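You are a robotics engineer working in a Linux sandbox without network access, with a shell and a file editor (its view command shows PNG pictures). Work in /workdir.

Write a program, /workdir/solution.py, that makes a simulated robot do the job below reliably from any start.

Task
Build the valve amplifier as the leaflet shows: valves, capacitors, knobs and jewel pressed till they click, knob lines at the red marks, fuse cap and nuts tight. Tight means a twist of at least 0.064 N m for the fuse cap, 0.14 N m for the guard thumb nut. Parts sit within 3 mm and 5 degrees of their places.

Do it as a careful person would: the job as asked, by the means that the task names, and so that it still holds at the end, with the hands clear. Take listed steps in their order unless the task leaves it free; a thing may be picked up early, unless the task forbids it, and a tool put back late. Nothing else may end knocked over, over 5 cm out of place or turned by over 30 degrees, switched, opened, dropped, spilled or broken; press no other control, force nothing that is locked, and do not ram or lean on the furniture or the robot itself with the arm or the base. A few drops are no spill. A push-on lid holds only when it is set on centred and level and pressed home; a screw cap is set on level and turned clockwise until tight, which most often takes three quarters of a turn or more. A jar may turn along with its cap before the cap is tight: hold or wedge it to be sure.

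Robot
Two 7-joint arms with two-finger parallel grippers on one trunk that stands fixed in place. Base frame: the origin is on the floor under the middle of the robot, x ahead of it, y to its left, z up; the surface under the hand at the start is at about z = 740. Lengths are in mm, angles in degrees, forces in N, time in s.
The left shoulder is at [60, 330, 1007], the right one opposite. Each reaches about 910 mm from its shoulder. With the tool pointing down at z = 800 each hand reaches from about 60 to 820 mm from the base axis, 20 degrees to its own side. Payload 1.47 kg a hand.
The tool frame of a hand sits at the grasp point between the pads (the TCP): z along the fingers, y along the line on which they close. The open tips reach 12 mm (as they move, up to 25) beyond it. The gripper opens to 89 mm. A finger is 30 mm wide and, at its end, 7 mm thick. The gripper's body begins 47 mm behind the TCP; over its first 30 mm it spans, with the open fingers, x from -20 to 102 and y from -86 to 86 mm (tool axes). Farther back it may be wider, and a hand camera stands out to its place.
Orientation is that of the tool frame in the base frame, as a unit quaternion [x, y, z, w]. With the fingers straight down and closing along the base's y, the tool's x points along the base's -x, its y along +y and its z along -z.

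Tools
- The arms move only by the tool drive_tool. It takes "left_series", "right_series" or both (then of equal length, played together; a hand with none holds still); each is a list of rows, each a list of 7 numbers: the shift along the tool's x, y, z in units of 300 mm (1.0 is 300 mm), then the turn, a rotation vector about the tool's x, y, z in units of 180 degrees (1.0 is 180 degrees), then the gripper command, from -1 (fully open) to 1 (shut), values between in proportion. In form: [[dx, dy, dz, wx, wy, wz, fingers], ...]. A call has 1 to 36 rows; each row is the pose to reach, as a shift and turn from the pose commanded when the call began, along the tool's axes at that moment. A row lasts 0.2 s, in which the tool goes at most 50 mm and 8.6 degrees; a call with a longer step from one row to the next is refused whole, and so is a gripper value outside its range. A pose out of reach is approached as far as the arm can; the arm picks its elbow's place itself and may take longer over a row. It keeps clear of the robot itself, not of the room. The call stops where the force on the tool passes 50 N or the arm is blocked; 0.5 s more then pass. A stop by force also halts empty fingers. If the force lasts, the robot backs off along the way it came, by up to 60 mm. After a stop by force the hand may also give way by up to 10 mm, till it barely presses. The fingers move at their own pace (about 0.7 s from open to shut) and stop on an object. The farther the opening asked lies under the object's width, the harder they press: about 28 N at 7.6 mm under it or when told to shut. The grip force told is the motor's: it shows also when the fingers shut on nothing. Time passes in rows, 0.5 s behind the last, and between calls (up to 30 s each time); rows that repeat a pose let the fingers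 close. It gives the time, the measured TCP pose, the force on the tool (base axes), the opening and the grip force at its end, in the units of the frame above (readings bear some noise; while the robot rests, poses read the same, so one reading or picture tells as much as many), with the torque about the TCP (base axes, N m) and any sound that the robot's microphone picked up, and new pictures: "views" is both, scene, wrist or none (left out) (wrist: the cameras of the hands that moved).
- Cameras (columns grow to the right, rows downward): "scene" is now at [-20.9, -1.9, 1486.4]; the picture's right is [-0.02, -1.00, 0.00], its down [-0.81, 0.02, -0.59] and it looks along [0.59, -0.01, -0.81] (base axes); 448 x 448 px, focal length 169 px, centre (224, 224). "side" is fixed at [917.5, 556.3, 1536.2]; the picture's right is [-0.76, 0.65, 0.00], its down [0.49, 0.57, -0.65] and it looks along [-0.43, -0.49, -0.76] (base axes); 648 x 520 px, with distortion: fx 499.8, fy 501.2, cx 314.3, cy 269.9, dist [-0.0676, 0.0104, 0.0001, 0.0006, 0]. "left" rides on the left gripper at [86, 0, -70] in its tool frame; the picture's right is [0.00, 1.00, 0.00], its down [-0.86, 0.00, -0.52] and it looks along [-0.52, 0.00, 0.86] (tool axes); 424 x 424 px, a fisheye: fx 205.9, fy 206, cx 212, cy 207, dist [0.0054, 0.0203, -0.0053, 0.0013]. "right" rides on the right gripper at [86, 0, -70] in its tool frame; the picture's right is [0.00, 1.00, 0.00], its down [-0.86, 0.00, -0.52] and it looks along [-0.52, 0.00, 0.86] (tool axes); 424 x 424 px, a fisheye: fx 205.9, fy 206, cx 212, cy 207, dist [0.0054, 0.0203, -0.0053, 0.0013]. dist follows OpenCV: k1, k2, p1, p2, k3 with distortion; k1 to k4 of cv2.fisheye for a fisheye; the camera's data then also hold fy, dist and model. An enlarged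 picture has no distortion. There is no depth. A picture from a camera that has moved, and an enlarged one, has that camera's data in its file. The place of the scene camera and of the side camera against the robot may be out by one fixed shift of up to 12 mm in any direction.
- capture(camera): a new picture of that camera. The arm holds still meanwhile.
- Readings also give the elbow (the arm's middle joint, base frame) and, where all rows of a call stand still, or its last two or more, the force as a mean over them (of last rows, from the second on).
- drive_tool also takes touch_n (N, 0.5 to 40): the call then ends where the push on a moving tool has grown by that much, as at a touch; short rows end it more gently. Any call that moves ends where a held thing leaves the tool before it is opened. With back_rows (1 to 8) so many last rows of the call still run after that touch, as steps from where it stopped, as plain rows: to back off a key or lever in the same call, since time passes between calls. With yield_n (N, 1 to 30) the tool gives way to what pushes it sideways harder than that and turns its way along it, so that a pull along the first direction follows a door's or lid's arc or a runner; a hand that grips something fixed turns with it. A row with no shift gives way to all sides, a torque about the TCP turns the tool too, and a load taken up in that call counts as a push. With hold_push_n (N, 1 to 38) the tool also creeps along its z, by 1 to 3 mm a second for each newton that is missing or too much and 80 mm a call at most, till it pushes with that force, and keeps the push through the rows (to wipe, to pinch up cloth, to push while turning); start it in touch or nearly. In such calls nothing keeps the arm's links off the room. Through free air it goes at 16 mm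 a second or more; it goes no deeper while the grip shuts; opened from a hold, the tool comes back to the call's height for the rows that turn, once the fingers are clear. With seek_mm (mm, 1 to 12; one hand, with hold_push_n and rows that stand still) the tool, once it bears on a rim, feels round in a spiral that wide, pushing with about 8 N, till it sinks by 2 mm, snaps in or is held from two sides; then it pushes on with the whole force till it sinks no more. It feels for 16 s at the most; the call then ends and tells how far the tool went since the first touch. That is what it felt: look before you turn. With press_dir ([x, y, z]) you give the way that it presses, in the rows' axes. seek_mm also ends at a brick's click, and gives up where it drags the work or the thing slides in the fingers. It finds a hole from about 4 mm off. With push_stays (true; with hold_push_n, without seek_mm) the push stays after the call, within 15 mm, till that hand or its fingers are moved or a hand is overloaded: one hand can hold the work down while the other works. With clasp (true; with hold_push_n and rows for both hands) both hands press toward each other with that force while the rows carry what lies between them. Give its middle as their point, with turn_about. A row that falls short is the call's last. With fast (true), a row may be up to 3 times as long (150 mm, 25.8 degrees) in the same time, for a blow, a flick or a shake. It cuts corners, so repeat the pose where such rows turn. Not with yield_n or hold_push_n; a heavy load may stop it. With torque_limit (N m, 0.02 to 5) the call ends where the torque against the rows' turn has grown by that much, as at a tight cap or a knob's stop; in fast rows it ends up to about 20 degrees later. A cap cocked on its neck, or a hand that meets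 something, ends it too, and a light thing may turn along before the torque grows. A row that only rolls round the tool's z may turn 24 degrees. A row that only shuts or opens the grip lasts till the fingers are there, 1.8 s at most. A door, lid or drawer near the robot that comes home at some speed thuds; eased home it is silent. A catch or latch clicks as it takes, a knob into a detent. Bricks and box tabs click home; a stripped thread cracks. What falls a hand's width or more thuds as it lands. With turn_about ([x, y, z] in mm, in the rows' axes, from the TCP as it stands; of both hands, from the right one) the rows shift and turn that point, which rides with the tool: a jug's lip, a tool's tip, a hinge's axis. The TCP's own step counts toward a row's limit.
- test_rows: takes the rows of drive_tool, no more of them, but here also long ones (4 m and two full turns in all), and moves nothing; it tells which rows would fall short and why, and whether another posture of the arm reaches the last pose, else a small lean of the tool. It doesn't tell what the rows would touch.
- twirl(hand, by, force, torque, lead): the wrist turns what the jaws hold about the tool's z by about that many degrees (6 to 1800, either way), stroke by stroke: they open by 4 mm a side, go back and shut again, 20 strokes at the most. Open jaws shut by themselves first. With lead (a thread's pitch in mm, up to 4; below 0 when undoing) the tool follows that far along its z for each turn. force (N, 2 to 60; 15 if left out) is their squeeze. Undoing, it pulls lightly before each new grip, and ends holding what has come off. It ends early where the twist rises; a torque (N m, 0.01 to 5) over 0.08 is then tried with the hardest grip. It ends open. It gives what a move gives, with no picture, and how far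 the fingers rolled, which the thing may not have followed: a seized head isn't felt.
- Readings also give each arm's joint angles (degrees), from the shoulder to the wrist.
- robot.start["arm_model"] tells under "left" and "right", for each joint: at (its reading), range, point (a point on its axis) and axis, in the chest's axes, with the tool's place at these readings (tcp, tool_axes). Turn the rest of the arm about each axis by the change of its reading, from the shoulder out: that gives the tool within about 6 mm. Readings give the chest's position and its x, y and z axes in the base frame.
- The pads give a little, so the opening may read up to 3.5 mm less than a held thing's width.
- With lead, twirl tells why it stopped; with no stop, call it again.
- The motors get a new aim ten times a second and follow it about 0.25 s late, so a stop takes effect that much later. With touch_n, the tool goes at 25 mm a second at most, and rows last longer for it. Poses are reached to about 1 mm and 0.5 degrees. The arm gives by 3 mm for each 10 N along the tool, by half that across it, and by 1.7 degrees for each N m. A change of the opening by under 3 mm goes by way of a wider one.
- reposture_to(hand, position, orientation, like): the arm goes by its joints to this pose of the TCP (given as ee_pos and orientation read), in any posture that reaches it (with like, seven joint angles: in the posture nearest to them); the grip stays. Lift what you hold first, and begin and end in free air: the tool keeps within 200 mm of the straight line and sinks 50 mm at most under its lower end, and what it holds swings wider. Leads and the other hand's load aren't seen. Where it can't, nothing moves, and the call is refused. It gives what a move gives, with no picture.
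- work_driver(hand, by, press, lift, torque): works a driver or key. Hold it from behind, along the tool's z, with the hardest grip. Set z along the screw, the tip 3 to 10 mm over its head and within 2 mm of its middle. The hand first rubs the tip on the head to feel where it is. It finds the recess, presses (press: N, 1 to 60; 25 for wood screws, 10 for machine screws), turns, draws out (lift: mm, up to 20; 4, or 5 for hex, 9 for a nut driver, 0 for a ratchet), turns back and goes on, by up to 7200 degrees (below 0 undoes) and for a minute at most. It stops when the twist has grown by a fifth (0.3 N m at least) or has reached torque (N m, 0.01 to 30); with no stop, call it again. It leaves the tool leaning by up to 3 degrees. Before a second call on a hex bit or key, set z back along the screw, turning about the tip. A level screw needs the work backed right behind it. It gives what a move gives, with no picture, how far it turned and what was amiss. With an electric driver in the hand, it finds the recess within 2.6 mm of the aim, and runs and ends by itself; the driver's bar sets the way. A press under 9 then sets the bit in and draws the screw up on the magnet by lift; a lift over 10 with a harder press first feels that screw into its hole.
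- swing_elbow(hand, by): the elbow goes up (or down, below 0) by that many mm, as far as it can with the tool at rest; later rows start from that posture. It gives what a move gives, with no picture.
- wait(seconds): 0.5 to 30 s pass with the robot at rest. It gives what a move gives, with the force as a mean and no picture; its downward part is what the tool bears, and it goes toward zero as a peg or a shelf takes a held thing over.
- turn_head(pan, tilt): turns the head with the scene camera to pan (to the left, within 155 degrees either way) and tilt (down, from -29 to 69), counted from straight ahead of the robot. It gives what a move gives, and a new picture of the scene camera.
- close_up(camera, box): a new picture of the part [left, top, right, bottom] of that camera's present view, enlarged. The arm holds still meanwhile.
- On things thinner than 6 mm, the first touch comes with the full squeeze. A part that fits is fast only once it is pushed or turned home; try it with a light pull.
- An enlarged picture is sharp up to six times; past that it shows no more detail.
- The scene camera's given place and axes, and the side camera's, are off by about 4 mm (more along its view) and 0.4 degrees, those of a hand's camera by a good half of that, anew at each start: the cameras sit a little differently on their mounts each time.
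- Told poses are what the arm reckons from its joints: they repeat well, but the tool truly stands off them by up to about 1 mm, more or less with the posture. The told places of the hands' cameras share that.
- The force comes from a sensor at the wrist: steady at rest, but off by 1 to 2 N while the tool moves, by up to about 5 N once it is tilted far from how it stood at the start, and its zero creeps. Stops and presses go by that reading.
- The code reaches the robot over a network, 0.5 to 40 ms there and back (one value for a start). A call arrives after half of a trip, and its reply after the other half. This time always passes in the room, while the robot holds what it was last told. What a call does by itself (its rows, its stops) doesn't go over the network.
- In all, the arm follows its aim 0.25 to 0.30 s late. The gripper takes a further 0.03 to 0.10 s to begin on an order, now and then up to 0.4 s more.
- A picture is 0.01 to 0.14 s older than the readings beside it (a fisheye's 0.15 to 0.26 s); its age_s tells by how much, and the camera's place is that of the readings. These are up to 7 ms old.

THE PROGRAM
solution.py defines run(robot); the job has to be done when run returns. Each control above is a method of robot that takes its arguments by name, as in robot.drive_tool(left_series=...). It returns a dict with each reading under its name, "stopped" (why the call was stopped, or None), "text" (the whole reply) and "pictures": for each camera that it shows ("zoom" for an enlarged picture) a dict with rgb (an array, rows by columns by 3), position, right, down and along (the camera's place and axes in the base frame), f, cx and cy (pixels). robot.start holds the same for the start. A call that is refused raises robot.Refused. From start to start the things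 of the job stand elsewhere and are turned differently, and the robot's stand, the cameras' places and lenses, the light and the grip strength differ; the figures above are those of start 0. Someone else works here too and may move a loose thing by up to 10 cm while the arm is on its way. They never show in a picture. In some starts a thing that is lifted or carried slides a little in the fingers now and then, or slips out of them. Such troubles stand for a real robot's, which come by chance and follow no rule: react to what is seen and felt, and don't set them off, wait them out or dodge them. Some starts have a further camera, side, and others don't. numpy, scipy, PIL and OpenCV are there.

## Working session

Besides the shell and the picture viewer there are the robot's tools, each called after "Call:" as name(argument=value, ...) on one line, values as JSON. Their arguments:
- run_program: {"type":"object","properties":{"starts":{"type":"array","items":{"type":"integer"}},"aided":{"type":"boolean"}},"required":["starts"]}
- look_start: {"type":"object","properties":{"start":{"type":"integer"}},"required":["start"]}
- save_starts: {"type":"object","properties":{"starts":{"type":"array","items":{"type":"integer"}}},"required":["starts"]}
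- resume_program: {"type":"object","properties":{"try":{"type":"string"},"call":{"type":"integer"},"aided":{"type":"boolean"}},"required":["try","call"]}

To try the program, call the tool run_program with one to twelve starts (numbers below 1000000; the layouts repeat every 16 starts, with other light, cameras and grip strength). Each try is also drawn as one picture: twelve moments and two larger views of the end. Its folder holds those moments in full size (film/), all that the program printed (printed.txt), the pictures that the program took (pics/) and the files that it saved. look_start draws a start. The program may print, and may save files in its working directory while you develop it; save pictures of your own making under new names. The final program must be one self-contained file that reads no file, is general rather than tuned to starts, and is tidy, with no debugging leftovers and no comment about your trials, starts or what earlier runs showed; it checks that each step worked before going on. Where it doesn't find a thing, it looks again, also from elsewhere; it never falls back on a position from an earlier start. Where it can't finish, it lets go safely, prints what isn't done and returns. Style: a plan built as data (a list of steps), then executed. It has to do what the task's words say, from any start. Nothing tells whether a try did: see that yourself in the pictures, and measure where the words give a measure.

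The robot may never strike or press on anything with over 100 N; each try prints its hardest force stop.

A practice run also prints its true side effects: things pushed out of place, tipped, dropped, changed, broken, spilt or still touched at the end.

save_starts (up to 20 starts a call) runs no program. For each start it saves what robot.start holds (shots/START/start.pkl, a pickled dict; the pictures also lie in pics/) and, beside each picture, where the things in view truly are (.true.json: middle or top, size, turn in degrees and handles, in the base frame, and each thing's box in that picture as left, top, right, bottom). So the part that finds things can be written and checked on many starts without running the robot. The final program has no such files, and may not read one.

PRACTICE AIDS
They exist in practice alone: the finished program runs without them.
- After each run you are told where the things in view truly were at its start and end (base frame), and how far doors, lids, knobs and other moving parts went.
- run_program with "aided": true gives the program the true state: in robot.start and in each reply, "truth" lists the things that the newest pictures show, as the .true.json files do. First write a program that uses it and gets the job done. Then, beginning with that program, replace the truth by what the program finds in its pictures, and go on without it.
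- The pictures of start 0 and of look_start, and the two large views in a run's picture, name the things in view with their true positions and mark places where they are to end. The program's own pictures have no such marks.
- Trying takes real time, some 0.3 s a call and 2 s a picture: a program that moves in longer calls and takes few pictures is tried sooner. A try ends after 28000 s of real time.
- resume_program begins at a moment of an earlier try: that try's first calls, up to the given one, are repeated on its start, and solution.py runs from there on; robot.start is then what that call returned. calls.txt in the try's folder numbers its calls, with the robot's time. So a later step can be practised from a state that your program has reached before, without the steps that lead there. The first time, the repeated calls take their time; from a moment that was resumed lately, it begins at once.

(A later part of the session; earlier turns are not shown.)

```bash
cd /workdir && cat src/f_search.py src/g_bench.py
```

```text
# ---------------------------------------------------------------- searching the pictures

CELL = 3.0
GRID = np.stack(np.meshgrid(np.arange(180, 1100, CELL), np.arange(-720, 720, CELL), [TABLE], indexing='ij'), -1)[:, :, 0]


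def cell_of(point):
    cells = np.clip(np.rint((point - GRID[0, 0])[..., :2] / CELL), 0, np.subtract(GRID.shape[:2], 1)).astype(int)
    return cells[..., 0], cells[..., 1]


def lying(shape, middle, direction):
    """The pose of a round part on its side, the top toward this bearing."""
    return standing(*middle, direction) @ turn(y=90) @ shift(z=-shape.size[2] / 2)


def from_above(view, image, height):
    """An image of this view laid on a level plane over the table, and where it shows that plane."""
    pixels = view.project(GRID + height * UP)
    return sample(image, pixels), view.shows(pixels)


def search_flat(shape, views, floor, count=3):
    """The likeliest poses of a shape with a flat top, by its edges on that top."""
    height, field, seen = shape.size[2], 0.0, 1.0
    for view in views:
        image, shown = from_above(view, cv2.GaussianBlur(view.toned(shape.tone), (0, 0), 1.5), floor + height)
        field, seen = field + slopes(image, 0.8) * shown[..., None], seen + shown
    field = np.float32(field / seen[..., None])
    points, _, outward, shown, _, signs = shape.lines.transpose(1, 0, 2)
    keep = (shown[:, 2] > 0) & (abs(points[:, 2] - height) < 12)
    half, found = int(np.hypot(*shape.size[:2]) / 2 / CELL) + 2, []
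    for yaw in range(0, 360, 3):
        kernel = np.zeros((2 * half + 1, 2 * half + 1, 2), np.float32)
        cells = np.rint(apply(turn(z=yaw), points[keep])[:, :2] / CELL).astype(int) + half
        np.add.at(kernel, tuple(cells.T), apply(turn(z=yaw), outward * signs)[keep, 1::-1])
        scores = cv2.matchTemplate(field, kernel, cv2.TM_CCORR)
        best = np.unravel_index(scores.argmax(), scores.shape)
        found.append((scores[best], standing(*GRID[half:, half:][best][:2], TABLE + floor, yaw)))
    poses = []
    for _, pose in sorted(found, key=lambda entry: -entry[0]):
        if all(np.linalg.norm(pose[:3, 3] - other[:3, 3]) > 15 or pose[:3, 0] @ other[:3, 0] < 0.9 for other in poses):
            poses.append(pose)
    return poses[:count]


def disc(radius):
    across = 2 * round(radius / CELL) + 1
    return cv2.getStructuringElement(cv2.MORPH_ELLIPSE, (across, across))


def beyond(pose, size, points):
    """How far points lie outside the footprint of a box."""
    return (abs(apply(inverse(pose), points)[..., :2]) - np.array(size[:2]) / 2).max(-1)


def within(pose, size, margin=0.0, points=GRID):
    return beyond(pose, size, points) < margin


def bare_table(views):
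    """Where some view shows the wood, which has the warmer half of the colours."""
    bare = np.zeros(GRID.shape[:2], bool)
    for hand in {view.hand for view in views}:
        laid = [from_above(view, view.colours, 0.0) for view in views if view.hand is hand]
        colours = np.concatenate([image[shown] for image, shown in laid])
        warmth = colours[:, 0] - colours[:, 2]
        wood = np.median(colours[warmth >= np.median(warmth)], 0)
        for image, shown in laid:
            red, green, blue = np.moveaxis(image - wood, 2, 0)
            bare |= shown & (abs(red - blue) < 0.15) & (abs(red - green) < 0.07) & (abs(green + 0.1) < 0.6)
    return bare


def standing_out(tone, views, height, radius):
    """By how much this tone changes round each place at this height, in the view where it changes least."""
    least = np.full(GRID.shape[:2], np.inf)
    for view in views:
        across = 2 * round(radius * view.f / (view.camera[2, 3] - TABLE - height)) + 1
        contrast = cv2.morphologyEx(view.toned(tone), cv2.MORPH_GRADIENT, np.ones((across, across)))
        contrast, shown = from_above(view, contrast, height)
        least[shown] = np.minimum(least, contrast)[shown]
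    return np.where(np.isfinite(least), least, 0.0)


def agreement(shape, pose, shifts, views, fields):
    """How well the pictures' edges agree with the shape's, for each of these shifts of the pose."""
    total, count = np.zeros(len(shifts)), 25.0
    for view in views:
        points, across, signs = edges_seen(shape, pose, view)
        points, across, signs = points[signs != 0], across[signs != 0], signs[signs != 0]
        ways = unit(view.project(points + across) - view.project(points)) * signs[:, None]
        pixels = view.project(shifts[:, None] + points)
        shown = view.shows(pixels)
        total += ((sample(fields[view], pixels) * ways).sum(2) * shown).sum(1)
        count = count + shown.sum(1)
    return total / count


def search_round(shape, views, floors, allowed, count, on_side=False):
    """The likeliest poses of a round part, upright or on its side."""
    radius, height = shape.size[0] / 2, shape.size[2]
    fields = {view: slopes(view.toned(shape.tone), 1.5 * view.f / (view.camera[2, 3] - TABLE), 0.9) for view in views}
    attitudes = [lying(shape, radius * UP, direction) for direction in range(0, 360, 15)] if on_side else [shift()]
    probe = radius if on_side else height - shape.dome
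    cells = allowed & (standing_out(shape.tone, views, probe + TRAY_FLOOR / 2, radius + 3) > 0.2)
    places = GRID[cells] + floors[cells][:, None] * UP
    _, patches = np.unique(places[:, :2] // 45, axis=0, return_inverse=True)
    found = []
    for patch in np.unique(patches):
        group = places[patches == patch]
        middle = group.mean(0)
        near = [view for view in views if view.shows(view.project(group + probe * UP)).any()]
        for attitude in attitudes:
            scores = agreement(shape, shift(*middle) @ attitude, group - middle, near, fields)
            found += [(scores[k], shift(*group[k]) @ attitude) for k in np.argsort(-scores)[:1 if on_side else 20]]
    best = []
    for score, pose in sorted(found, key=lambda entry: -entry[0]):
        if score < 0.07 or len(best) == count:
            break
        if all(abs(apply(pose - other, [0 * UP, height * UP])).max() > 7 for other in best):
            best.append(pose)
    return best
# ---------------------------------------------------------------- what is where

@dataclass(eq=False)
class Part:
    kind: Kind
    pose: np.ndarray
    seated: bool = False

    @property
    def middle(self):
        return apply(self.pose, UP * self.kind.shape.size[2] / 2)

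    @property
    def upright(self):
        return tilt_of(self.pose) < 30

    def points(self):
        return apply(self.pose, self.kind.shape.surface())

    def footprint(self, margin):
        x, y, z = self.kind.shape.size
        if self.upright and self.kind.round:
            return span(GRID, self.middle) < x / 2 + margin
        if self.upright:
            return within(self.pose, (x, y), margin)
        return within(standing(*self.middle, bearing(self.pose[:3, 2])), (z, x), margin)

    def refit(self, views, windows, least):
        """Tells how well these pictures bear the part out, and corrects its pose if that is more than the least."""
        shape, free = self.kind.shape, not (self.upright and self.kind.round)
        poses = [self.pose]
        if not self.upright:
            poses.append(self.pose @ shift(z=shape.sections[0][1] + shape.size[2]) @ turn(y=180))
        poses = [fit(shape, pose, views, (5, 5, 0.15, 0, 0, 8 * free), windows) for pose in poses]
        ends = [shape] + [self.kind.plug] * bool(self.kind.plug)
        pose = max(poses, key=lambda pose: sum(support(end, pose, views) for end in ends))
        found = support(shape, pose, views)
        if found > least:
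            self.pose = pose
        return found

    def find_mark(self, views):
        """Turns the pose till its mark lies on that in the pictures. Tells whether one of them shows it clearly."""
        angles = np.arange(-180, 180, 2)
        scores = np.array([[support(self.kind.mark, self.pose @ turn(z=angle), [view]) for view in views]
                           for angle in angles])
        total = scores.sum(1)
        off = wrap(angles - angles[total.argmax()])
        weights = np.maximum(total - total.max() / 2, 0) * (abs(off) < 15) + 1e-9
        if scores.max() > 0.15:
            self.pose = self.pose @ turn(z=angles[total.argmax()] + np.average(off, weights=weights))
        return scores.max() > 0.33


def best_flat(shape, views, floor):
    poses = [fit(shape, pose, views, (9, 9, 0, 0, 0, 3), (8, 6, 4, 3, 2)) for pose in search_flat(shape, views, floor)]
    return max(poses, key=lambda pose: support(shape, pose, views))


class Bench:
    """The chassis, the trays, the parts, and the clutter round them.

    misses holds the parts that were not there for the fingers, each with the tool pose that tried to take it.
    stale tells that something is no longer where it was seen.
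    """

    def __init__(self, chassis):
        self.chassis, self.trays, self.clutter = chassis, [], None
        self.parts, self.misses, self.stale = [], [], True

    def update(self, views):
        """Finds the trays, the clutter and the loose parts in pictures of the whole table.

        The clearest parts are taken first, and the upright before the lying.
        """
        self.trays = [best_flat(shape, views, 0) for shape in TRAYS]
        self.parts = [part for part in self.parts if part.seated or part.refit(views, (3, 2), 0.4) > 0.4]
        bare = bare_table(views)
        for kind in (PLATE, COVER):
            self.find(kind, views, 0.25)
        self.clutter = self.unknown(bare)
        for view in views:
            view.hide(apply(self.chassis, corners((-135, 135, -92, 92, 30, DECK))))
        for kind in KINDS:
            self.find(kind, views, 0.45, margin=12)
        for least, kind in product((0.36, 0.25), KINDS):
            self.find(kind, views, least, on_side=True)
        self.clutter, self.stale = self.unknown(bare), False

    def unknown(self, bare):
        """The large patches that are neither bare table nor a known thing."""
        known = within(self.chassis, CHASSIS.size, 12) | (self.floors(12) > 0) | self.taken(20)
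        patches = cv2.morphologyEx(np.uint8(~(bare | known)), cv2.MORPH_CLOSE, disc(21))
        _, labels, sizes, _ = cv2.connectedComponentsWithStats(cv2.morphologyEx(patches, cv2.MORPH_OPEN, disc(18)))
        return (labels > 0) & (sizes[labels, cv2.CC_STAT_AREA] * CELL ** 2 > 8000) & ~known

    def missing(self, kind):
        return sum(step.kind is kind for step in PLAN) - sum(part.kind is kind for part in self.parts)

    def loose(self, kind):
        return [part for part in self.parts if part.kind is kind and not part.seated]

    def lose(self, part):
        """Forgets a part that is not where it was taken to be."""
        self.parts.remove(part)
        self.stale = True

    def missed(self, part):
        """The tool poses that failed to take a part of this kind at this place."""
        return [tool for old, tool in self.misses if old.kind is part.kind and span(old.middle, part.middle) < 15]

    def move_chassis(self, pose):
        for part in self.parts:
            if part.seated:
                part.pose = pose @ inverse(self.chassis) @ part.pose
        self.chassis = pose

    def floors(self, margin=0.0):
        """The height over the table of what a part would stand on."""
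        return TRAY_FLOOR * np.any([within(pose, shape.size, margin) for shape, pose in zip(TRAYS, self.trays)], 0)

    def floor_under(self, point):
        return TABLE + self.floors()[cell_of(point)]

    def taken(self, margin):
        return np.any([part.footprint(margin) for part in self.parts] + [np.zeros(GRID.shape[:2], bool)], 0)

    def find(self, kind, views, least, margin=0, on_side=False):
        """Adds the missing parts of a kind that have this support, away from the clutter and from the known parts."""
        if not self.missing(kind):
            return
        shape = kind.shape
        if kind.round:
            allowed = ~(self.taken(3) | within(self.chassis, CHASSIS.size, 5))
            allowed &= (cv2.dilate(np.uint8(self.clutter), disc(margin)) == 0) | (self.floors() > 0)
            poses = search_round(shape, views, self.floors(), allowed, 16)
            if kind.rolls and on_side:
                for outline, region in (shape, self.floors(-8) > 0), (kind.glass or shape, self.floors(8) == 0):
                    poses += search_round(outline, views, self.floors(), allowed & region, 8, on_side=True)
        else:
            poses = search_flat(shape, views, PLATE_RAILS if kind is PLATE else TRAY_FLOOR / 2)
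            for pose in poses * (kind is COVER):
                pose[2, 3] = self.floor_under(pose[:3, 3])
        found = [Part(kind, pose) for pose in poses]
        scores = [part.refit(views, (6, 4, 3, 2)[kind.round:], least) - 0.08 * len(self.missed(part)) for part in found]
        for score, part in sorted(zip(scores, found), key=lambda entry: -entry[0]):
            if score > least and self.missing(kind) and not self.taken(2)[cell_of(part.middle)]:
                if kind.mark and part.upright:
                    part.find_mark([view for view in views if view.shows(view.project(part.middle[None]))[0]])
                self.parts.append(part)
                log('found', kind.name, round(score, 2), part.middle, 'up' if part.upright else 'lying')

    def clutter_points(self):
        """The clutter, taken to rise away from the robot as the leaflet does."""
        depth = np.zeros(GRID.shape[:2])
        for row, cells in enumerate(self.clutter & np.maximum.accumulate(~self.clutter)):
            depth[row] = (depth[row - 1] + CELL) * cells
        points = GRID + np.minimum(10 + 1.8 * depth, 280)[..., None] * UP
        return points[::2, ::2][depth[::2, ::2] > 0]

    def obstacles(self, *without):
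        """Points on all things but these parts."""
        points = [apply(self.chassis, CHASSIS_POINTS), self.clutter_points()]
        for shape, pose in zip(TRAYS, self.trays):
            shell = box_points(shape.size, 4)
            points += [apply(pose, shell[~within(np.eye(4), shape.size, -1, shell)]),
                       apply(pose, box_points((*shape.size[:2], TRAY_FLOOR), 12))]
        return np.concatenate(points + [part.points() for part in self.parts if part not in without])

    def free(self, cleared=False):
        """How far each place on the table is from anything outside the cleared places."""
        empty = ~(self.clutter | self.taken(0) | (self.floors() > 0) | within(self.chassis, CHASSIS.size)) | cleared
        return CELL * cv2.distanceTransform(np.pad(np.uint8(empty), 1), cv2.DIST_L2, 5)[1:-1, 1:-1]

    def seat(self, step, facing=0.0):
        return self.chassis @ standing(*step.seat, facing)
```

```bash
cd /workdir && cat src/h_grasp.py
```

```text
# ---------------------------------------------------------------- choosing grasps

PLAY = 10.0
HOVER = 12.0


@dataclass
class Transfer:
    """A way to move a part: the hand, the part's pose in the tool frame, the width gripped, and where it goes."""
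    hand: Hand
    grip: np.ndarray
    width: float
    goal: np.ndarray
    to_seat: bool
    cost: float


def pinching(point, yaw, lean, width, bite, offset=0.0):
    """The tool pose that has this point between the pads, bite from their tips and offset toward their lower side."""
    return downward(point, yaw, lean) @ shift(offset * np.sign(lean), 0, bite - tip_reach(width))


def ways_to_take(part):
    """Tool poses that take a part, with the width between the pads."""
    kind, (length, width, height) = part.kind, part.kind.shape.size
    if not part.upright:
        in_tray = part.middle[2] - width / 2 > TABLE + TRAY_FLOOR / 2
        dip = np.clip(part.middle[2] - TABLE - TRAY_NESTS, 3.5, 9) if in_tray else 9
        dip = min(dip, max(width / 2 - 2.2, 1.4))
        for share, side, lean in product((0.42, 0.55, 0.7), (0, 180), range(-60, 61, 10)):
            sine, cosine = abs(np.sin(np.radians(lean))), np.cos(np.radians(lean))
            offset = 16 - min(8, dip)
            yield pinching(apply(part.pose, share * height * UP), bearing(part.pose[:3, 2]) + side, lean, width,
                           (dip - (16 - offset) * sine) / cosine, offset), width
        return
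    bite = min(12, (height - kind.tips) / 2)
    for yaw, lean in product(range(0, 360, 15 if kind.round else 90), range(-20, 71, 10) if kind.round else [0]):
        across = length if yaw % 180 else width
        sine, cosine = abs(np.sin(np.radians(lean))), np.cos(np.radians(lean))
        offset = 8 * (height < 25)
        level = max(kind.tips + bite, min(kind.tips, 4) + bite * cosine + (16 - offset) * sine)
        if across + PLAY < OPEN and level < height - 2:
            yield pinching(apply(part.pose, level * UP), yaw_of(part.pose) + yaw, lean, across, bite, offset), across


def clearance(tool, width, points):
    """The gap between these points and the gripper, on its way in along its axis."""
    boxes = np.array(gripper_boxes(width))
    low, high = boxes[:, 0::2] - (0, 0, 300), boxes[:, 1::2]
    local = apply(inverse(tool), points)
    local = local[(abs(local[:, :2] - (25, 0)) < 105).all(1) & (local[:, 2] < 45), None]
    return np.maximum(low - local, local - high).max(2).min(initial=20.0)


def in_the_way(tool, target, points):
    """How far these points reach into the camera's sight of a target."""
    sight = apply(tool, CAMERA_MOUNT[:3, 3]) - target
    rays = points[points[:, 2] > target[2] + 5] - target
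    along = np.clip(rays @ unit(sight), 0, np.linalg.norm(sight))
    return 16 - np.linalg.norm(rays - along[:, None] * unit(sight), axis=1).min(initial=16.0)


def strain(hand, tool, width, points, lift=30.0):
    """How awkward this tool pose is; without bound if the arm cannot take it or would hit something."""
    reach, roll = min(hand.spare_reach(tool), hand.spare_reach(shift(z=lift) @ tool)), abs(hand.roll(tool))
    lowest = apply(tool, gripper_corners(width))[:, 2].min()
    lean = 180 - tilt_of(tool)
    sideways = lean * (1 - heading(bearing(tool[:3, 3] - hand.shoulder)) @ heading(bearing(tool[:3, 2])))
    if reach < 4 or roll > 155 or lowest < TABLE + 1.5 or sideways > 55:
        return np.inf
    gap = clearance(tool, width + PLAY, points[points[:, 2] > lowest - 1])
    return 30 / gap + 20 / reach + 2 * (roll / 150) ** 4 + lean / 10 + sideways / 10 if gap > 1 else np.inf


def free_spots(bench, hand, part, count=6):
    """Places on the bare table where this hand can comfortably set a part down and take it again."""
    reach, room = span(GRID, hand.shoulder), bench.free()
    merit = np.minimum(room, 90) - abs(reach - 480) / 5 - abs(GRID[..., 1] - hand.sign * 150) / 15
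    merit[(room < min(25 + part.kind.shape.size[0] / 2, 0.7 * room.max())) | (reach < 330) | (reach > 660)] = -np.inf
    spots = []
    while len(spots) < count and np.isfinite(merit.max()):
        spots.append(GRID[np.unravel_index(merit.argmax(), merit.shape)])
        merit[span(GRID, spots[-1]) < 70] = -np.inf
    return spots


def takes_of(bench, hands, part, *without):
    """The clear ways to take a part, easiest first: cost, hand, the part's pose in the tool frame, and width."""
    points, missed = bench.obstacles(part, *without), bench.missed(part)
    near = points[span(points, part.middle) < 280]
    takes = [(cost + angle_between(hand.pose, tool) / 200 + sum(15 for old in missed if angle_between(old, tool) < 25),
              hand, inverse(tool) @ part.pose, width)
             for hand in hands for tool, width in ways_to_take(part)
             if (cost := strain(hand, tool, width, near)) < np.inf]
    return sorted(takes, key=lambda take: take[0])


def best_transfer(takes, goals, points, steepest, lift=None):
    """The easiest pair of a take and one of its hand's goals. Goals that are seats are entered from this lift."""
    found, known = None, {}
    for cost, hand, grip, width in takes:
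        if 180 - tilt_of(grip) > steepest or found and cost > found.cost:
            continue
        for extra, goal in goals[hand]:
            tool = goal @ inverse(grip)
            key = hand, *np.round(tool[:3, :3], 1).flat, *np.round(tool[:3, 3] / 5)
            if key not in known:
                near = points[span(points, goal[:3, 3]) < 280]
                known[key] = strain(hand, tool, width, near, lift or 30)
                if lift and known[key] < np.inf:
                    known[key] += in_the_way(shift(z=lift) @ tool, goal[:3, 3] + lift * UP, near) / 2
            if cost + extra + known[key] < (found.cost if found else np.inf):
                found = Transfer(hand, grip, width, goal, bool(lift), cost + extra + known[key])
    return found


def plan_transfer(bench, hands, part, step=None):
    """The best way to bring a part to a step's seat; failing that, to stand it on a free spot, or else to lay it there."""
    kind, points = part.kind, bench.obstacles(part)
    takes = takes_of(bench, hands, part)
    if step:
        seats = dict.fromkeys(hands, [(0, bench.seat(step, facing)) for facing in step.facings])
        found = best_transfer(takes, seats, points, 1 if step.twist else 21, step.entry + HOVER)
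        if found:
            return found
    spots = {hand: list(enumerate(free_spots(bench, hand, part))) for hand in hands}
    found = best_transfer(takes, {hand: [(rank / 3, standing(*spot, yaw)) for rank, spot in spots[hand]
                                         for yaw in range(0, 360, 30)] for hand in hands}, points, 62)
    if found or part.upright:
        return found
    on_side = shift(z=kind.shape.size[0] / 2) @ inverse(standing(*part.middle, bearing(part.pose[:3, 2]))) @ part.pose
    return best_transfer(takes, {hand: [(rank / 3 + abs(swing) / 10,
                                         standing(*spot, bearing(hand.shoulder - spot) + swing) @ on_side)
                                        for rank, spot in spots[hand] for swing in range(-90, 91, 30)]
                                 for hand in hands}, points, 180)


def blocker_of(bench, hands, part):
    """A loose neighbour that keeps the fingers from a part and can itself be set aside."""
    for other in sorted(bench.parts, key=lambda other: span(other.middle, part.middle))[1:5]:
        if not other.seated and takes_of(bench, hands, part, other) and plan_transfer(bench, hands, other):
            return other
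    return None


def shortfall(hands, errands, way=0.0):
    """How far the worst of these places, shifted this way, lies beyond the easy reach of the hand on its part's side."""
    return max([14 - min(hands, key=lambda hand: span(hand.shoulder, part.middle)).spare_reach(downward(place + way, 0))
                for part, place in errands] + [0.0])


def plan_way(bench, pose, size, drawback):
    """The shortest clear way to slide a box over the table that leaves little of this drawback."""
    room, outline = bench.free(cleared=within(pose, size, 3)), apply(pose, box_points((*size[:2], 0), 10))

    def cost(way):
        gap = room[cell_of(outline + np.linspace(0.25, 1, 4)[:, None, None] * way)].min()
        return np.linalg.norm(way) / 10 + drawback(way) + (300 / (gap + 3) if way.any() else 25)

    ways = map(np.array, product(range(0, -261, -10), range(-90, 91, 10), [0]))
    return min((way for way in ways if not 0 < np.linalg.norm(way) < 25), key=cost)


def chassis_way(bench, hands, tolerated):
    """How to slide the chassis so that the hands reach its seats, and the parts that lie close beside it."""
    loose = [(part, step) for step in PLAN for part in bench.loose(step.kind)]
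    errands = [(part, apply(bench.chassis, step.seat) + UP * (step.entry + HOVER + step.kind.tips + 25))
               for part, step in loose]
    hemmed = [part.middle for part in {part for part, _ in loose}
              if 0 < beyond(bench.chassis, CHASSIS.size, part.middle) < 45
              and not any(take[0] < 20 for take in takes_of(bench, hands, part))]
    if shortfall(hands, errands) < tolerated and not hemmed:
        return np.zeros(3)
    return plan_way(bench, bench.chassis, CHASSIS.size, lambda way: 2 * shortfall(hands, errands, way) + sum(
        5 * max(45 - beyond(bench.chassis, CHASSIS.size, middle - way), 0) for middle in hemmed))


def tray_way(bench, hands):
    """How to slide the plate's tray so that a hand reaches the plate."""
    errands = [(plate, plate.middle + 20 * UP) for plate in bench.loose(PLATE)]
    if shortfall(hands, errands) < 6:
        return np.zeros(3)
    return plan_way(bench, bench.trays[0], TRAYS[0].size, lambda way: 10 * shortfall(hands, errands, way))


def plan_drag(hands, holds, points, middle, way):
    """The hand, tool pose and width that best draw a thing this way by one of its holds."""
    drags = []
    for hand, (tool, width) in product(hands, holds):
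        cost = strain(hand, tool, width, points) + strain(hand, shift(*way) @ tool, width, apply(shift(*way), points))
        lever = abs(np.cross(tool[:3, 3] - middle, unit(way))[2])
        drags.append((cost + lever / 20 - 2 * abs(tool[:3, 1] @ unit(way)), hand, tool, width))
    cost, hand, tool, width = min(drags, key=lambda drag: drag[0])
    if cost == np.inf:
        raise Trouble('there is no way to take hold and draw')
    return hand, tool, width


def plan_chassis_drag(bench, hands, way):
    """The chassis is held by its transformer."""
    size = (66, 52) if bench.loose(COVER) else COVER.shape.size[:2]
    holds = [(bench.chassis @ pinching((0, 60, 78), yaw, lean, width, 12), width)
             for yaw, width in zip((90, 0, 270, 180), size * 2) for lean in range(0, 41, 10)]
    points = bench.obstacles()
    return plan_drag(hands, holds, points[~within(bench.chassis @ shift(y=60), size, 2, points)], bench.chassis[:3, 3], way)


def plan_tray_drag(bench, hands, way):
    """The plate's tray is held by its wall, with the finger tips on its floor."""
    tray, (length, width, _) = bench.trays[0], TRAYS[0].size
    holds = [(tray @ turn(z=side) @ pinching((along, half - 2, TRAY_FLOOR), yaw, 0, 4, 0), 4)
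             for side, half in zip((0, 90, 180, 270), (width / 2, length / 2) * 2)
             for along, yaw in product(range(-80, 81, 20), (0, 180))]
    points = bench.obstacles()
    low = within(tray, TRAYS[0].size, 2, points) & (points[:, 2] < TABLE + TRAY_RIM + 1)
    return plan_drag(hands, holds, points[~low], tray[:3, 3], way)
```

```bash
cd /workdir && cat src/i_work.py src/j_main.py
```

```text
# ---------------------------------------------------------------- the work

SURVEY = [(410, 500, 12), (410, 300, 12), (410, 100, 12), (595, 100, 12), (595, 300, 12), (595, 500, 12),
          (760, 500, 23), (760, 300, 23), (760, 100, 23)]
WIDE = (12, 9, 9, 6, 6, 4, 3, 2, 1.5, 1)
CLOSE = (6, 4, 3, 2, 1.5, 1)
SPIRAL = [(0, 0), (1, 0), (1, 1), (0, 1), (-1, 1), (-1, 0), (-1, -1), (0, -1), (1, -1), (2, -1), (2, 0), (2, 1), (1, 2),
          (0, 2), (-1, 2), (-2, 1), (-2, 0), (-2, -1), (-1, -2), (0, -2), (1, -2)]


class Builder:
    """Finds the things on the table and fits the parts."""

    def __init__(self, robot):
        readings = dict(robot.start)
        self.hands = [Hand(robot, readings, side) for side in ('right', 'left')]
        self.troubles = Trouble, robot.Refused
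        self.bench = self.tray_home = None

    # ---- looking

    def park(self, hand):
        goal = downward((300, hand.sign * 560, 1080), hand.sign * 40)
        if span(hand.pose[:3, 3], goal[:3, 3]) > 30:
            hand.travel(goal)

    def use(self, hand):
        """Clears the other arm out of this one's way."""
        for other in self.hands:
            if other is not hand:
                self.park(other)

    def survey(self):
        """Pictures of the whole table from above."""
        views = []
        for hand, (x, y, lean) in product(self.hands, SURVEY):
            self.use(hand)
            hand.opening = 0
            hand.travel(camera_at((x, hand.sign * y, 1140), 0, lean))
            middle = np.array([x + 400 * np.tan(np.radians(lean - 12)), hand.sign * y, TABLE])
            views += [hand.picture(middle + (0, side, 0), 150) for side in (-110, 110)]
        return views

    def view_from(self, hand, target, side, height=1030.0, slant=22.0):
        """Brings the camera to look down on a target, from behind it or that far round to the side."""
        yaw = bearing(target - hand.shoulder) + side
        eye = target + (height - target[2]) * (UP + np.tan(np.radians(slant)) * heading(yaw))
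        self.use(hand)
        hand.travel(camera_at(eye, yaw, 0))

    def calibrate(self, chassis, views):
        """Looks at the chassis from several sides, which tells where it is and how the cameras sit on the hands."""
        views = list(views)
        for hand, side in product(self.hands[::-1], (-150, -75, 0, 75)):
            hand.camera = CAMERA_MOUNT.copy()
            self.view_from(hand, apply(chassis, DECK * UP), side * hand.sign)
            views += [hand.picture(apply(chassis, (x, -5, DECK)), 85) for x in (-60, 60)]
        chassis = fit(CHASSIS, chassis, views, (9, 9, 0, 0, 0, 3), WIDE, hands=self.hands)
        log('calibrated', chassis[:3, 3], yaw_of(chassis), [support(CHASSIS, chassis, [v for v in views if v.hand is h]) for h in self.hands], [((inverse(CAMERA_MOUNT) @ h.camera)[:3, 3], turn_of(inverse(CAMERA_MOUNT) @ h.camera)) for h in self.hands])
        if support(CHASSIS, chassis, views) < 0.6:
            raise Trouble('the chassis is not found')
        return chassis

    def take_stock(self):
        """Finds out where everything is."""
        views = self.survey()
        if self.bench:
            self.locate_chassis(views)
        else:
            self.bench = Bench(self.calibrate(search_flat(CHASSIS, views, 0)[0], views))
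        self.bench.update(views)

    def refit_chassis(self, views, spread, windows):
        """Corrects the chassis' pose by pictures. Tells whether they bear it out."""
        bench = self.bench
        for view, part in product(views, bench.parts):
            if part.seated or part is view.hand.load:
                view.hide(part.points())
        pose = fit(CHASSIS, bench.chassis, views, (spread, spread, 0, 0, 0, spread / 5), windows)
        found = support(CHASSIS, pose, views) > 0.45
        log('chassis', (pose - bench.chassis)[:3, 3], round(wrap(yaw_of(pose) - yaw_of(bench.chassis)), 2), 'support', round(support(CHASSIS, pose, views), 2))
        if found:
            bench.move_chassis(pose)
        return found

    def locate_chassis(self, views):
        """Finds the chassis in these pictures, where it was or elsewhere."""
        before = self.bench.chassis
        for pose in [before, *search_flat(CHASSIS, views, 0)]:
            self.bench.move_chassis(pose)
            if self.refit_chassis([view.copy() for view in views], 9, WIDE):
                return
        self.bench.move_chassis(before)
        self.bench.stale = True
        raise Trouble('the chassis is not found')

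    def find_chassis(self, hand):
        """Looks for the chassis round the place where it was."""
        views, middle = [], apply(self.bench.chassis, DECK * UP)
        for side in (-60, 60):
            self.view_from(hand, middle, side, height=1130, slant=5)
            views.append(hand.picture(middle, 210))
        self.locate_chassis(views)

    # ---- drawing things into reach

    def drag(self, hand, tool, width, way):
        """Takes hold of something that stands on the table and slides it. Tells how far it went."""
        log('drag', hand.side, tool[:3, 3], width, way)
        self.use(hand)
        hand.opening = min(width + 2 * PLAY, OPEN)
        hand.travel(tool)
        try:
            self.close_in(hand, tool, width, 45)
        except Trouble:
            self.bench.stale = True
            raise
        start = hand.pose
        hand.nudge(way, step=6, rest=2)
        gone = (hand.pose - start)[:3, 3] * (1, 1, 0)
        self.let_go(hand, min(width + 2 * PLAY, OPEN), 45)
        return gone

    def draw_chassis(self):
        """Slides the chassis to where the hands can do their work."""
        bench = self.bench
        way = chassis_way(bench, self.hands, 25 if any(part.seated for part in bench.parts) else 10)
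        if way.any():
            hand, tool, width = plan_chassis_drag(bench, self.hands, way)
            bench.move_chassis(shift(*self.drag(hand, tool, width, way)) @ bench.chassis)
            self.find_chassis(hand)

    def slide_tray(self, way):
        self.drag(*plan_tray_drag(self.bench, self.hands, way), way)
        self.bench.stale = True

    def draw_tray(self):
        """Slides the plate's tray to where a hand reaches the plate. Tells whether there was need to."""
        way = tray_way(self.bench, self.hands)
        if way.any():
            if self.tray_home is None:
                self.tray_home = self.bench.trays[0][:3, 3]
            self.slide_tray(way)
        return way.any()

    def return_tray(self):
        """Slides the plate's tray toward where it stood. Tells whether it is back there."""
        way = np.zeros(3) if self.tray_home is None else self.tray_home - self.bench.trays[0][:3, 3]
        if np.linalg.norm(way) < 20:
            return True
        self.slide_tray(way)
        return False

    # ---- taking parts and setting them down

    def close_in(self, hand, tool, width, depth):
        """Goes in along the fingers and shuts them on something of this width."""
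        hand.go(tool @ shift(z=-depth))
        try:
            hand.go(tool, step=5, rest=1, touch_n=8)
            hand.set_opening(0)
            if not max(width - 4.5, width / 2) < hand.width < width + 2.5:
                raise Trouble(f'the fingers shut to {hand.width} mm instead of {width} mm')
        except Trouble:
            self.let_go(hand, width + PLAY, depth)
            raise

    def let_go(self, hand, opening, depth):
        hand.load = None
        hand.set_opening(opening)
        hand.move(hand.pose @ shift(z=-depth), step=15)

    def choose(self, step):
        """The part to move next, with the step if it is that step's part and not just in the way."""
        bench = self.bench
        parts = sorted(bench.loose(step.kind), key=lambda part: (len(bench.missed(part)), part.middle[0]))
        for part in parts:
            if plan_transfer(bench, self.hands, part, step):
                return part, step
        for part in parts:
            if blocker := blocker_of(bench, self.hands, part):
                return blocker, None
        if not parts:
            bench.misses, bench.stale = [], True
            raise Trouble(f'no {step.kind.name} is found')
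        self.give_up(parts[0], np.eye(4), 'is out of reach')

    def give_up(self, part, tool, reason):
        """Notes that this tool pose failed to take a part, and has the part looked for anew."""
        self.bench.misses.append((part, tool))
        self.bench.lose(part)
        raise Trouble(f'the {part.kind.name} {reason}')

    def approach(self, part, step):
        """Plans how to move a part, and brings the hand over it."""
        transfer = plan_transfer(self.bench, self.hands, part, step)
        if not transfer:
            self.give_up(part, np.eye(4), 'is out of reach')
        self.use(transfer.hand)
        transfer.hand.opening = transfer.width + PLAY
        transfer.hand.travel(part.pose @ inverse(transfer.grip))
        return transfer

    def inspect(self, part, hand):
        """Pictures of a loose part from as many sides as it takes to tell its pose. Also tells whether they do."""
        kind, views, sides = part.kind, [], [hand.roll(hand.pose)]
        marked = kind.mark and part.upright
        for look in range(4):
            if look:
                sides.append(max((-135, -70, 0, 70, 135), key=lambda side: abs(wrap(np.subtract(sides, side))).min()))
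                self.view_from(hand, part.middle, sides[-1])
            views.append(hand.picture(part.middle, max(kind.shape.size) / 2 + 20))
            before = part.pose  # dev
            seen = part.refit(views, CLOSE, 0.3) > 0.3
            log('confirm', kind.name, (part.pose - before)[:3, 3], 'support', round(support(kind.shape, part.pose, views), 2), part.pose[:3, 3])
            if look and not seen:
                self.give_up(part, np.eye(4), 'is not where it was seen')
            if seen and (look or part.upright and not marked) and (not marked or part.find_mark(views)):
                return views, True
        return views, False

    def pick(self, part, step):
        """Takes a part and lifts it a little. One whose mark does not show is taken to be set down in the open."""
        views, known = self.inspect(part, self.approach(part, step).hand)
        transfer = self.approach(part, step if known else None)
        hand, shape, tool = transfer.hand, part.kind.shape, part.pose @ inverse(transfer.grip)
        log('transfer', part.kind.name, hand.side, transfer.to_seat, round(transfer.cost, 1), 'lean', round(180 - tilt_of(tool)), round(180 - tilt_of(transfer.grip)), transfer.goal[:3, 3])
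        depth = max(-apply(inverse(tool), part.points())[:, 2].min() + tip_reach(transfer.width) + 12, 20)
        hand.go(tool @ shift(z=-depth), rest=2)
        views.append(hand.picture(part.middle, max(shape.size) / 2 + 15))
        before = part.pose  # dev
        part.refit(views, CLOSE, 0.3)
        if part.kind.mark and part.upright:
            part.find_mark(views)
        log('confirm last', part.kind.name, (part.pose - before)[:3, 3], round(wrap(yaw_of(part.pose) - yaw_of(before)), 1), 'support', round(support(shape, part.pose, views[-1:]), 2))
        if support(shape, part.pose, views[-1:]) < 0.2:
            self.give_up(part, tool, 'is not where it was seen')
        try:
            self.close_in(hand, part.pose @ inverse(transfer.grip), transfer.width, depth)
        except Trouble as trouble:
            self.give_up(part, tool, f'is not in the grip: {trouble}')
        hand.load, hand.grip = part, inverse(hand.pose) @ part.pose
        hand.grip = shift(y=-apply(inverse(hand.pose), part.middle)[1]) @ hand.grip
        hand.go(shift(z=25) @ hand.pose, step=8)
        return transfer

    def check_load(self, hand, views, play, slides):
        """Corrects by pictures how the load sits in the fingers, in which it may have slid down by about so much."""
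        part, tool = hand.load, views[0].tool
        shape, held = part.kind.shape, tool @ hand.grip
        poses = {slide: fit(shape, shift(z=-slide) @ held, views, (play, 0.3, play + abs(slide) / 2, 0.2, 2 * play, 0.5),
                            CLOSE[1:], frame=turn(z=yaw_of(tool))) for slide in slides}
        part.pose = poses[max(slides, key=lambda slide: support(shape, poses[slide], views) - 0.03 * bool(slide))]
        log('load', (part.pose - held)[:3, 3], turn_of(part.pose @ inverse(held)), 'support', [round(support(shape, pose, views), 2) for pose in poses.values()])
        hand.grip = inverse(tool) @ part.pose
        log_load(self, hand, views[0])

    def put_down(self, hand, goal):
        """Sets the load down on a free spot."""
        part = hand.load
        hand.travel(goal @ inverse(hand.grip))
        hand.go(shift(z=25) @ goal @ inverse(hand.grip), rest=2)
        self.check_load(hand, [hand.picture(apply(hand.held, UP * part.kind.shape.size[2] / 2), 60)], 2, (0, -4, 4, 8))
        hand.go(shift(z=9) @ goal @ inverse(hand.grip), rest=1)
        hand.nudge(-18 * UP, step=1, touch_n=3)
        part.pose = shift(z=goal[2, 3] - hand.held[2, 3]) @ hand.held
        self.let_go(hand, hand.width + 2 * PLAY, 55)

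    # ---- fitting parts

    def align(self, hand, goal):
        """Brings the load's foot as close to this pose as the arm can."""
        hand.go(goal @ inverse(hand.grip), rest=2)
        for _ in range(3):
            error = (goal - hand.held)[:3, 3] * (1, 1, 0)
            if abs(error).max() < 0.55:
                break
            hand.nudge(error * (abs(error) >= 0.55), rest=2)
        log('aligned', (hand.held - goal)[:3, 3], turn_of(hand.held @ inverse(goal)))

    def sink(self, hand, level, limit, rest_force):
        """Lowers the load's foot to this height, giving way sideways. Ends early at a click or at this push."""
        for count in range(60):
            force, way = hand.force - rest_force, hand.held[2, 3] - level
            log('   sink', round(hand.held[2, 3] - TABLE, 1), force)
            if way < 0.3 or force[2] > limit or hand.clicked:
                break
            aside = np.clip(0.25 * force * (abs(force) > 0.7), -0.8, 0.8) * (1, 1, 0)
            if abs(force[:2]).max() > 2.2 + 0.25 * force[2] and count % 3 < 2:
                hand.nudge(aside, rest=1)
            elif way > 12 and np.linalg.norm(force) < 1.5:
                hand.nudge(aside - min(way - 6, 30) * UP, step=3, rest=1, touch_n=4)
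            else:
                hand.nudge(aside - 1.5 * UP, rest=1)

    def enter(self, hand, rim, rest_force):
        """Lowers the load into the mouth of its seat, feeling round for it if it bears on the rim."""
        for before, after in zip(SPIRAL, SPIRAL[1:]):
            self.sink(hand, rim - 3, 4, rest_force)
            if hand.clicked or hand.held[2, 3] < rim - 1.8:
                return
            log('feel', after, round(hand.held[2, 3] - rim, 2), hand.force - rest_force)
            hand.nudge((*np.subtract(after, before), 0), rest=1)
        raise Trouble(f'the {hand.load.kind.name} does not go into its seat')

    def seat(self, transfer, step):
        """Brings the part over its seat, takes aim, and puts it home."""
        hand, part, bench = transfer.hand, transfer.hand.load, self.bench
        home = inverse(bench.chassis) @ transfer.goal

        def goal(lift):
            return shift(z=lift) @ bench.chassis @ home

        hand.travel(goal(step.entry + HOVER) @ inverse(hand.grip))
        part.pose = hand.held
        if not self.refit_chassis([hand.picture(goal(0)[:3, 3], 130)], 4, CLOSE):
            self.find_chassis(hand)
            hand.travel(goal(step.entry + HOVER) @ inverse(hand.grip))
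        hand.go(goal(step.entry + HOVER) @ inverse(hand.grip), rest=2)
        rest_force, ends = hand.force, (-85, 85) if part.kind is PLATE else (0,)
        views = [hand.picture(apply(hand.held, (x, 0, 0)), 70) for x in ends]
        self.check_load(hand, views, 0.4, (0, 4, 8))
        self.refit_chassis(views, 1, CLOSE[3:])
        self.align(hand, goal(step.entry + 2.5))
        hand.sounds.clear()
        level = goal(0)[2, 3]
        self.enter(hand, level + step.entry, rest_force)
        self.sink(hand, level - 4, 22 if step.click else 3, rest_force)
        log('entered', (hand.held - goal(0))[:3, 3])
        if step.twist:
            self.screw(hand, step.twist, transfer.width, level)
        elif not hand.clicked if step.click else hand.held[2, 3] > level + 2.5:
            raise Trouble(f'the {step.kind.name} does not go home')
        log('seated', (hand.held - goal(0))[:3, 3], turn_of(hand.held @ inverse(goal(0))), hand.sounds)
        part.pose = goal(0)
        self.let_go(hand, transfer.width + PLAY, max(part.kind.shape.size[2] - part.kind.tips + 10, 25))
        if step.click and not hand.clicked:
            raise Trouble(f'the {step.kind.name} came off again')
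        part.seated = True
        log_after(self, hand, part, step)

    def screw(self, hand, twist, width, level):
        """Turns the load clockwise, stroke by stroke, down toward this height till it takes this twist."""
        name, points = hand.load.kind.name, self.bench.obstacles(hand.load)
        hold = shift(*(hand.held - hand.pose)[:2, 3], level - hand.held[2, 3]) @ hand.pose

        def room(way, most):
            fits = [strain(hand, hold @ turn(z=way * angle), width, points, 0) < 15 for angle in range(10, most, 10)]
            return 10 * (fits + [False]).index(False)

        ahead = room(1, 100)
        back = room(-1, 180 - ahead)
        zeros, turned, wary = [hand.twist], 0.0, 0
        log('room', back, ahead)
        for _ in range(300):
            angle, felt = turn_of(inverse(hold) @ hand.pose)[2], hand.twist - np.mean(zeros)
            log('twist', round(angle), round(felt, 3), round(hand.held[2, 3] - TABLE, 1), hand.force, turned)
            if felt > twist:
                return
            if turned > 3600:
                break
            if angle > ahead - 4:
                hand.set_opening(width + PLAY)
                for lift in (2, 0):
                    zeros.append(hand.twist)
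                    hand.move(hold @ turn(z=-back) @ shift(z=-lift), rest=1)
                hand.set_opening(0)
                turned += back + ahead
            elif wary or felt > 0.5 * twist:
                hand.spin(3, 3, rest=2)
                wary = max(wary - 1, 0)
            elif hand.spin(min(ahead - angle, 175), 6, rest=2, torque_limit=0.5 * twist, hold_push_n=3):
                wary = 5
        if hand.nudge(12 * UP, step=1, touch_n=6):
            self.let_go(hand, width + PLAY, 30)
            raise Defeat(f'the {name} is on its thread but does not get tight')
        raise Trouble(f'the {name} does not take its thread')

    def install(self, step):
        """Brings a step's part nearer to being fitted. Tells whether it is fitted now."""
        self.draw_chassis()
        if step.kind is PLATE and self.draw_tray():
            return False
        transfer = self.pick(*self.choose(step))
        if transfer.to_seat:
            self.seat(transfer, step)
        else:
            self.put_down(transfer.hand, transfer.goal)
        return transfer.to_seat

    # ---- getting over troubles

    def free_hand(self, hand, hurried):
        """Gets a hand clear, and sets down what it holds: on a free spot, or if hurried just where it is."""
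        if hand.dropped:
            self.bench.lose(hand.load)
            hand.load = None
        spots = free_spots(self.bench, hand, hand.load) if hand.load and not hurried else []
        if spots:
            hand.rise()
            yaw = bearing(spots[0] - hand.shoulder) - yaw_of(hand.pose) + yaw_of(hand.held)
            self.put_down(hand, standing(*spots[0], yaw))
        elif hand.load:
            self.bench.lose(hand.load)
            hand.load = None
            hand.nudge((TABLE - hand.pose[2, 3]) * UP, step=8, touch_n=4)
            self.let_go(hand, hand.width + 2 * PLAY, 55)
        hand.rise()

    def recover(self):
        for hand, hurried in product(self.hands, (False, False, True, True)):
            with suppress(*self.troubles):
                self.free_hand(hand, hurried)

    def persist(self, work, *arguments):
        """Repeats a piece of work till it tells that it is done, looking anew whenever things have moved."""
        for _ in range(14):
            try:
                log('STEP', [a.kind.name for a in arguments], self.hands[0].readings['clock'])
                if not self.bench or self.bench.stale:
                    self.take_stock()
                if work(*arguments):
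                    return
            except self.troubles as trouble:
                print(f'starting over: {trouble}')
                log('TROUBLE', trouble)
                self.recover()
        raise Defeat('it did not work after many tries')


def run(robot):
    builder = Builder(robot)
    tasks = [(f'fitting a {step.kind.name}', builder.install, step) for step in PLAN]
    tasks.append(('putting the tray back', builder.return_tray))
    try:
        while tasks:
            builder.persist(*tasks[0][1:])
            tasks.pop(0)
        print('The amplifier is built.')
    except Defeat as defeat:
        print(f'Stopped at {tasks[0][0]}: {defeat}. Not done:', ', '.join(task[0] for task in tasks))
    builder.recover()
    for hand in builder.hands:
        with suppress(*builder.troubles):
            builder.park(hand)
```

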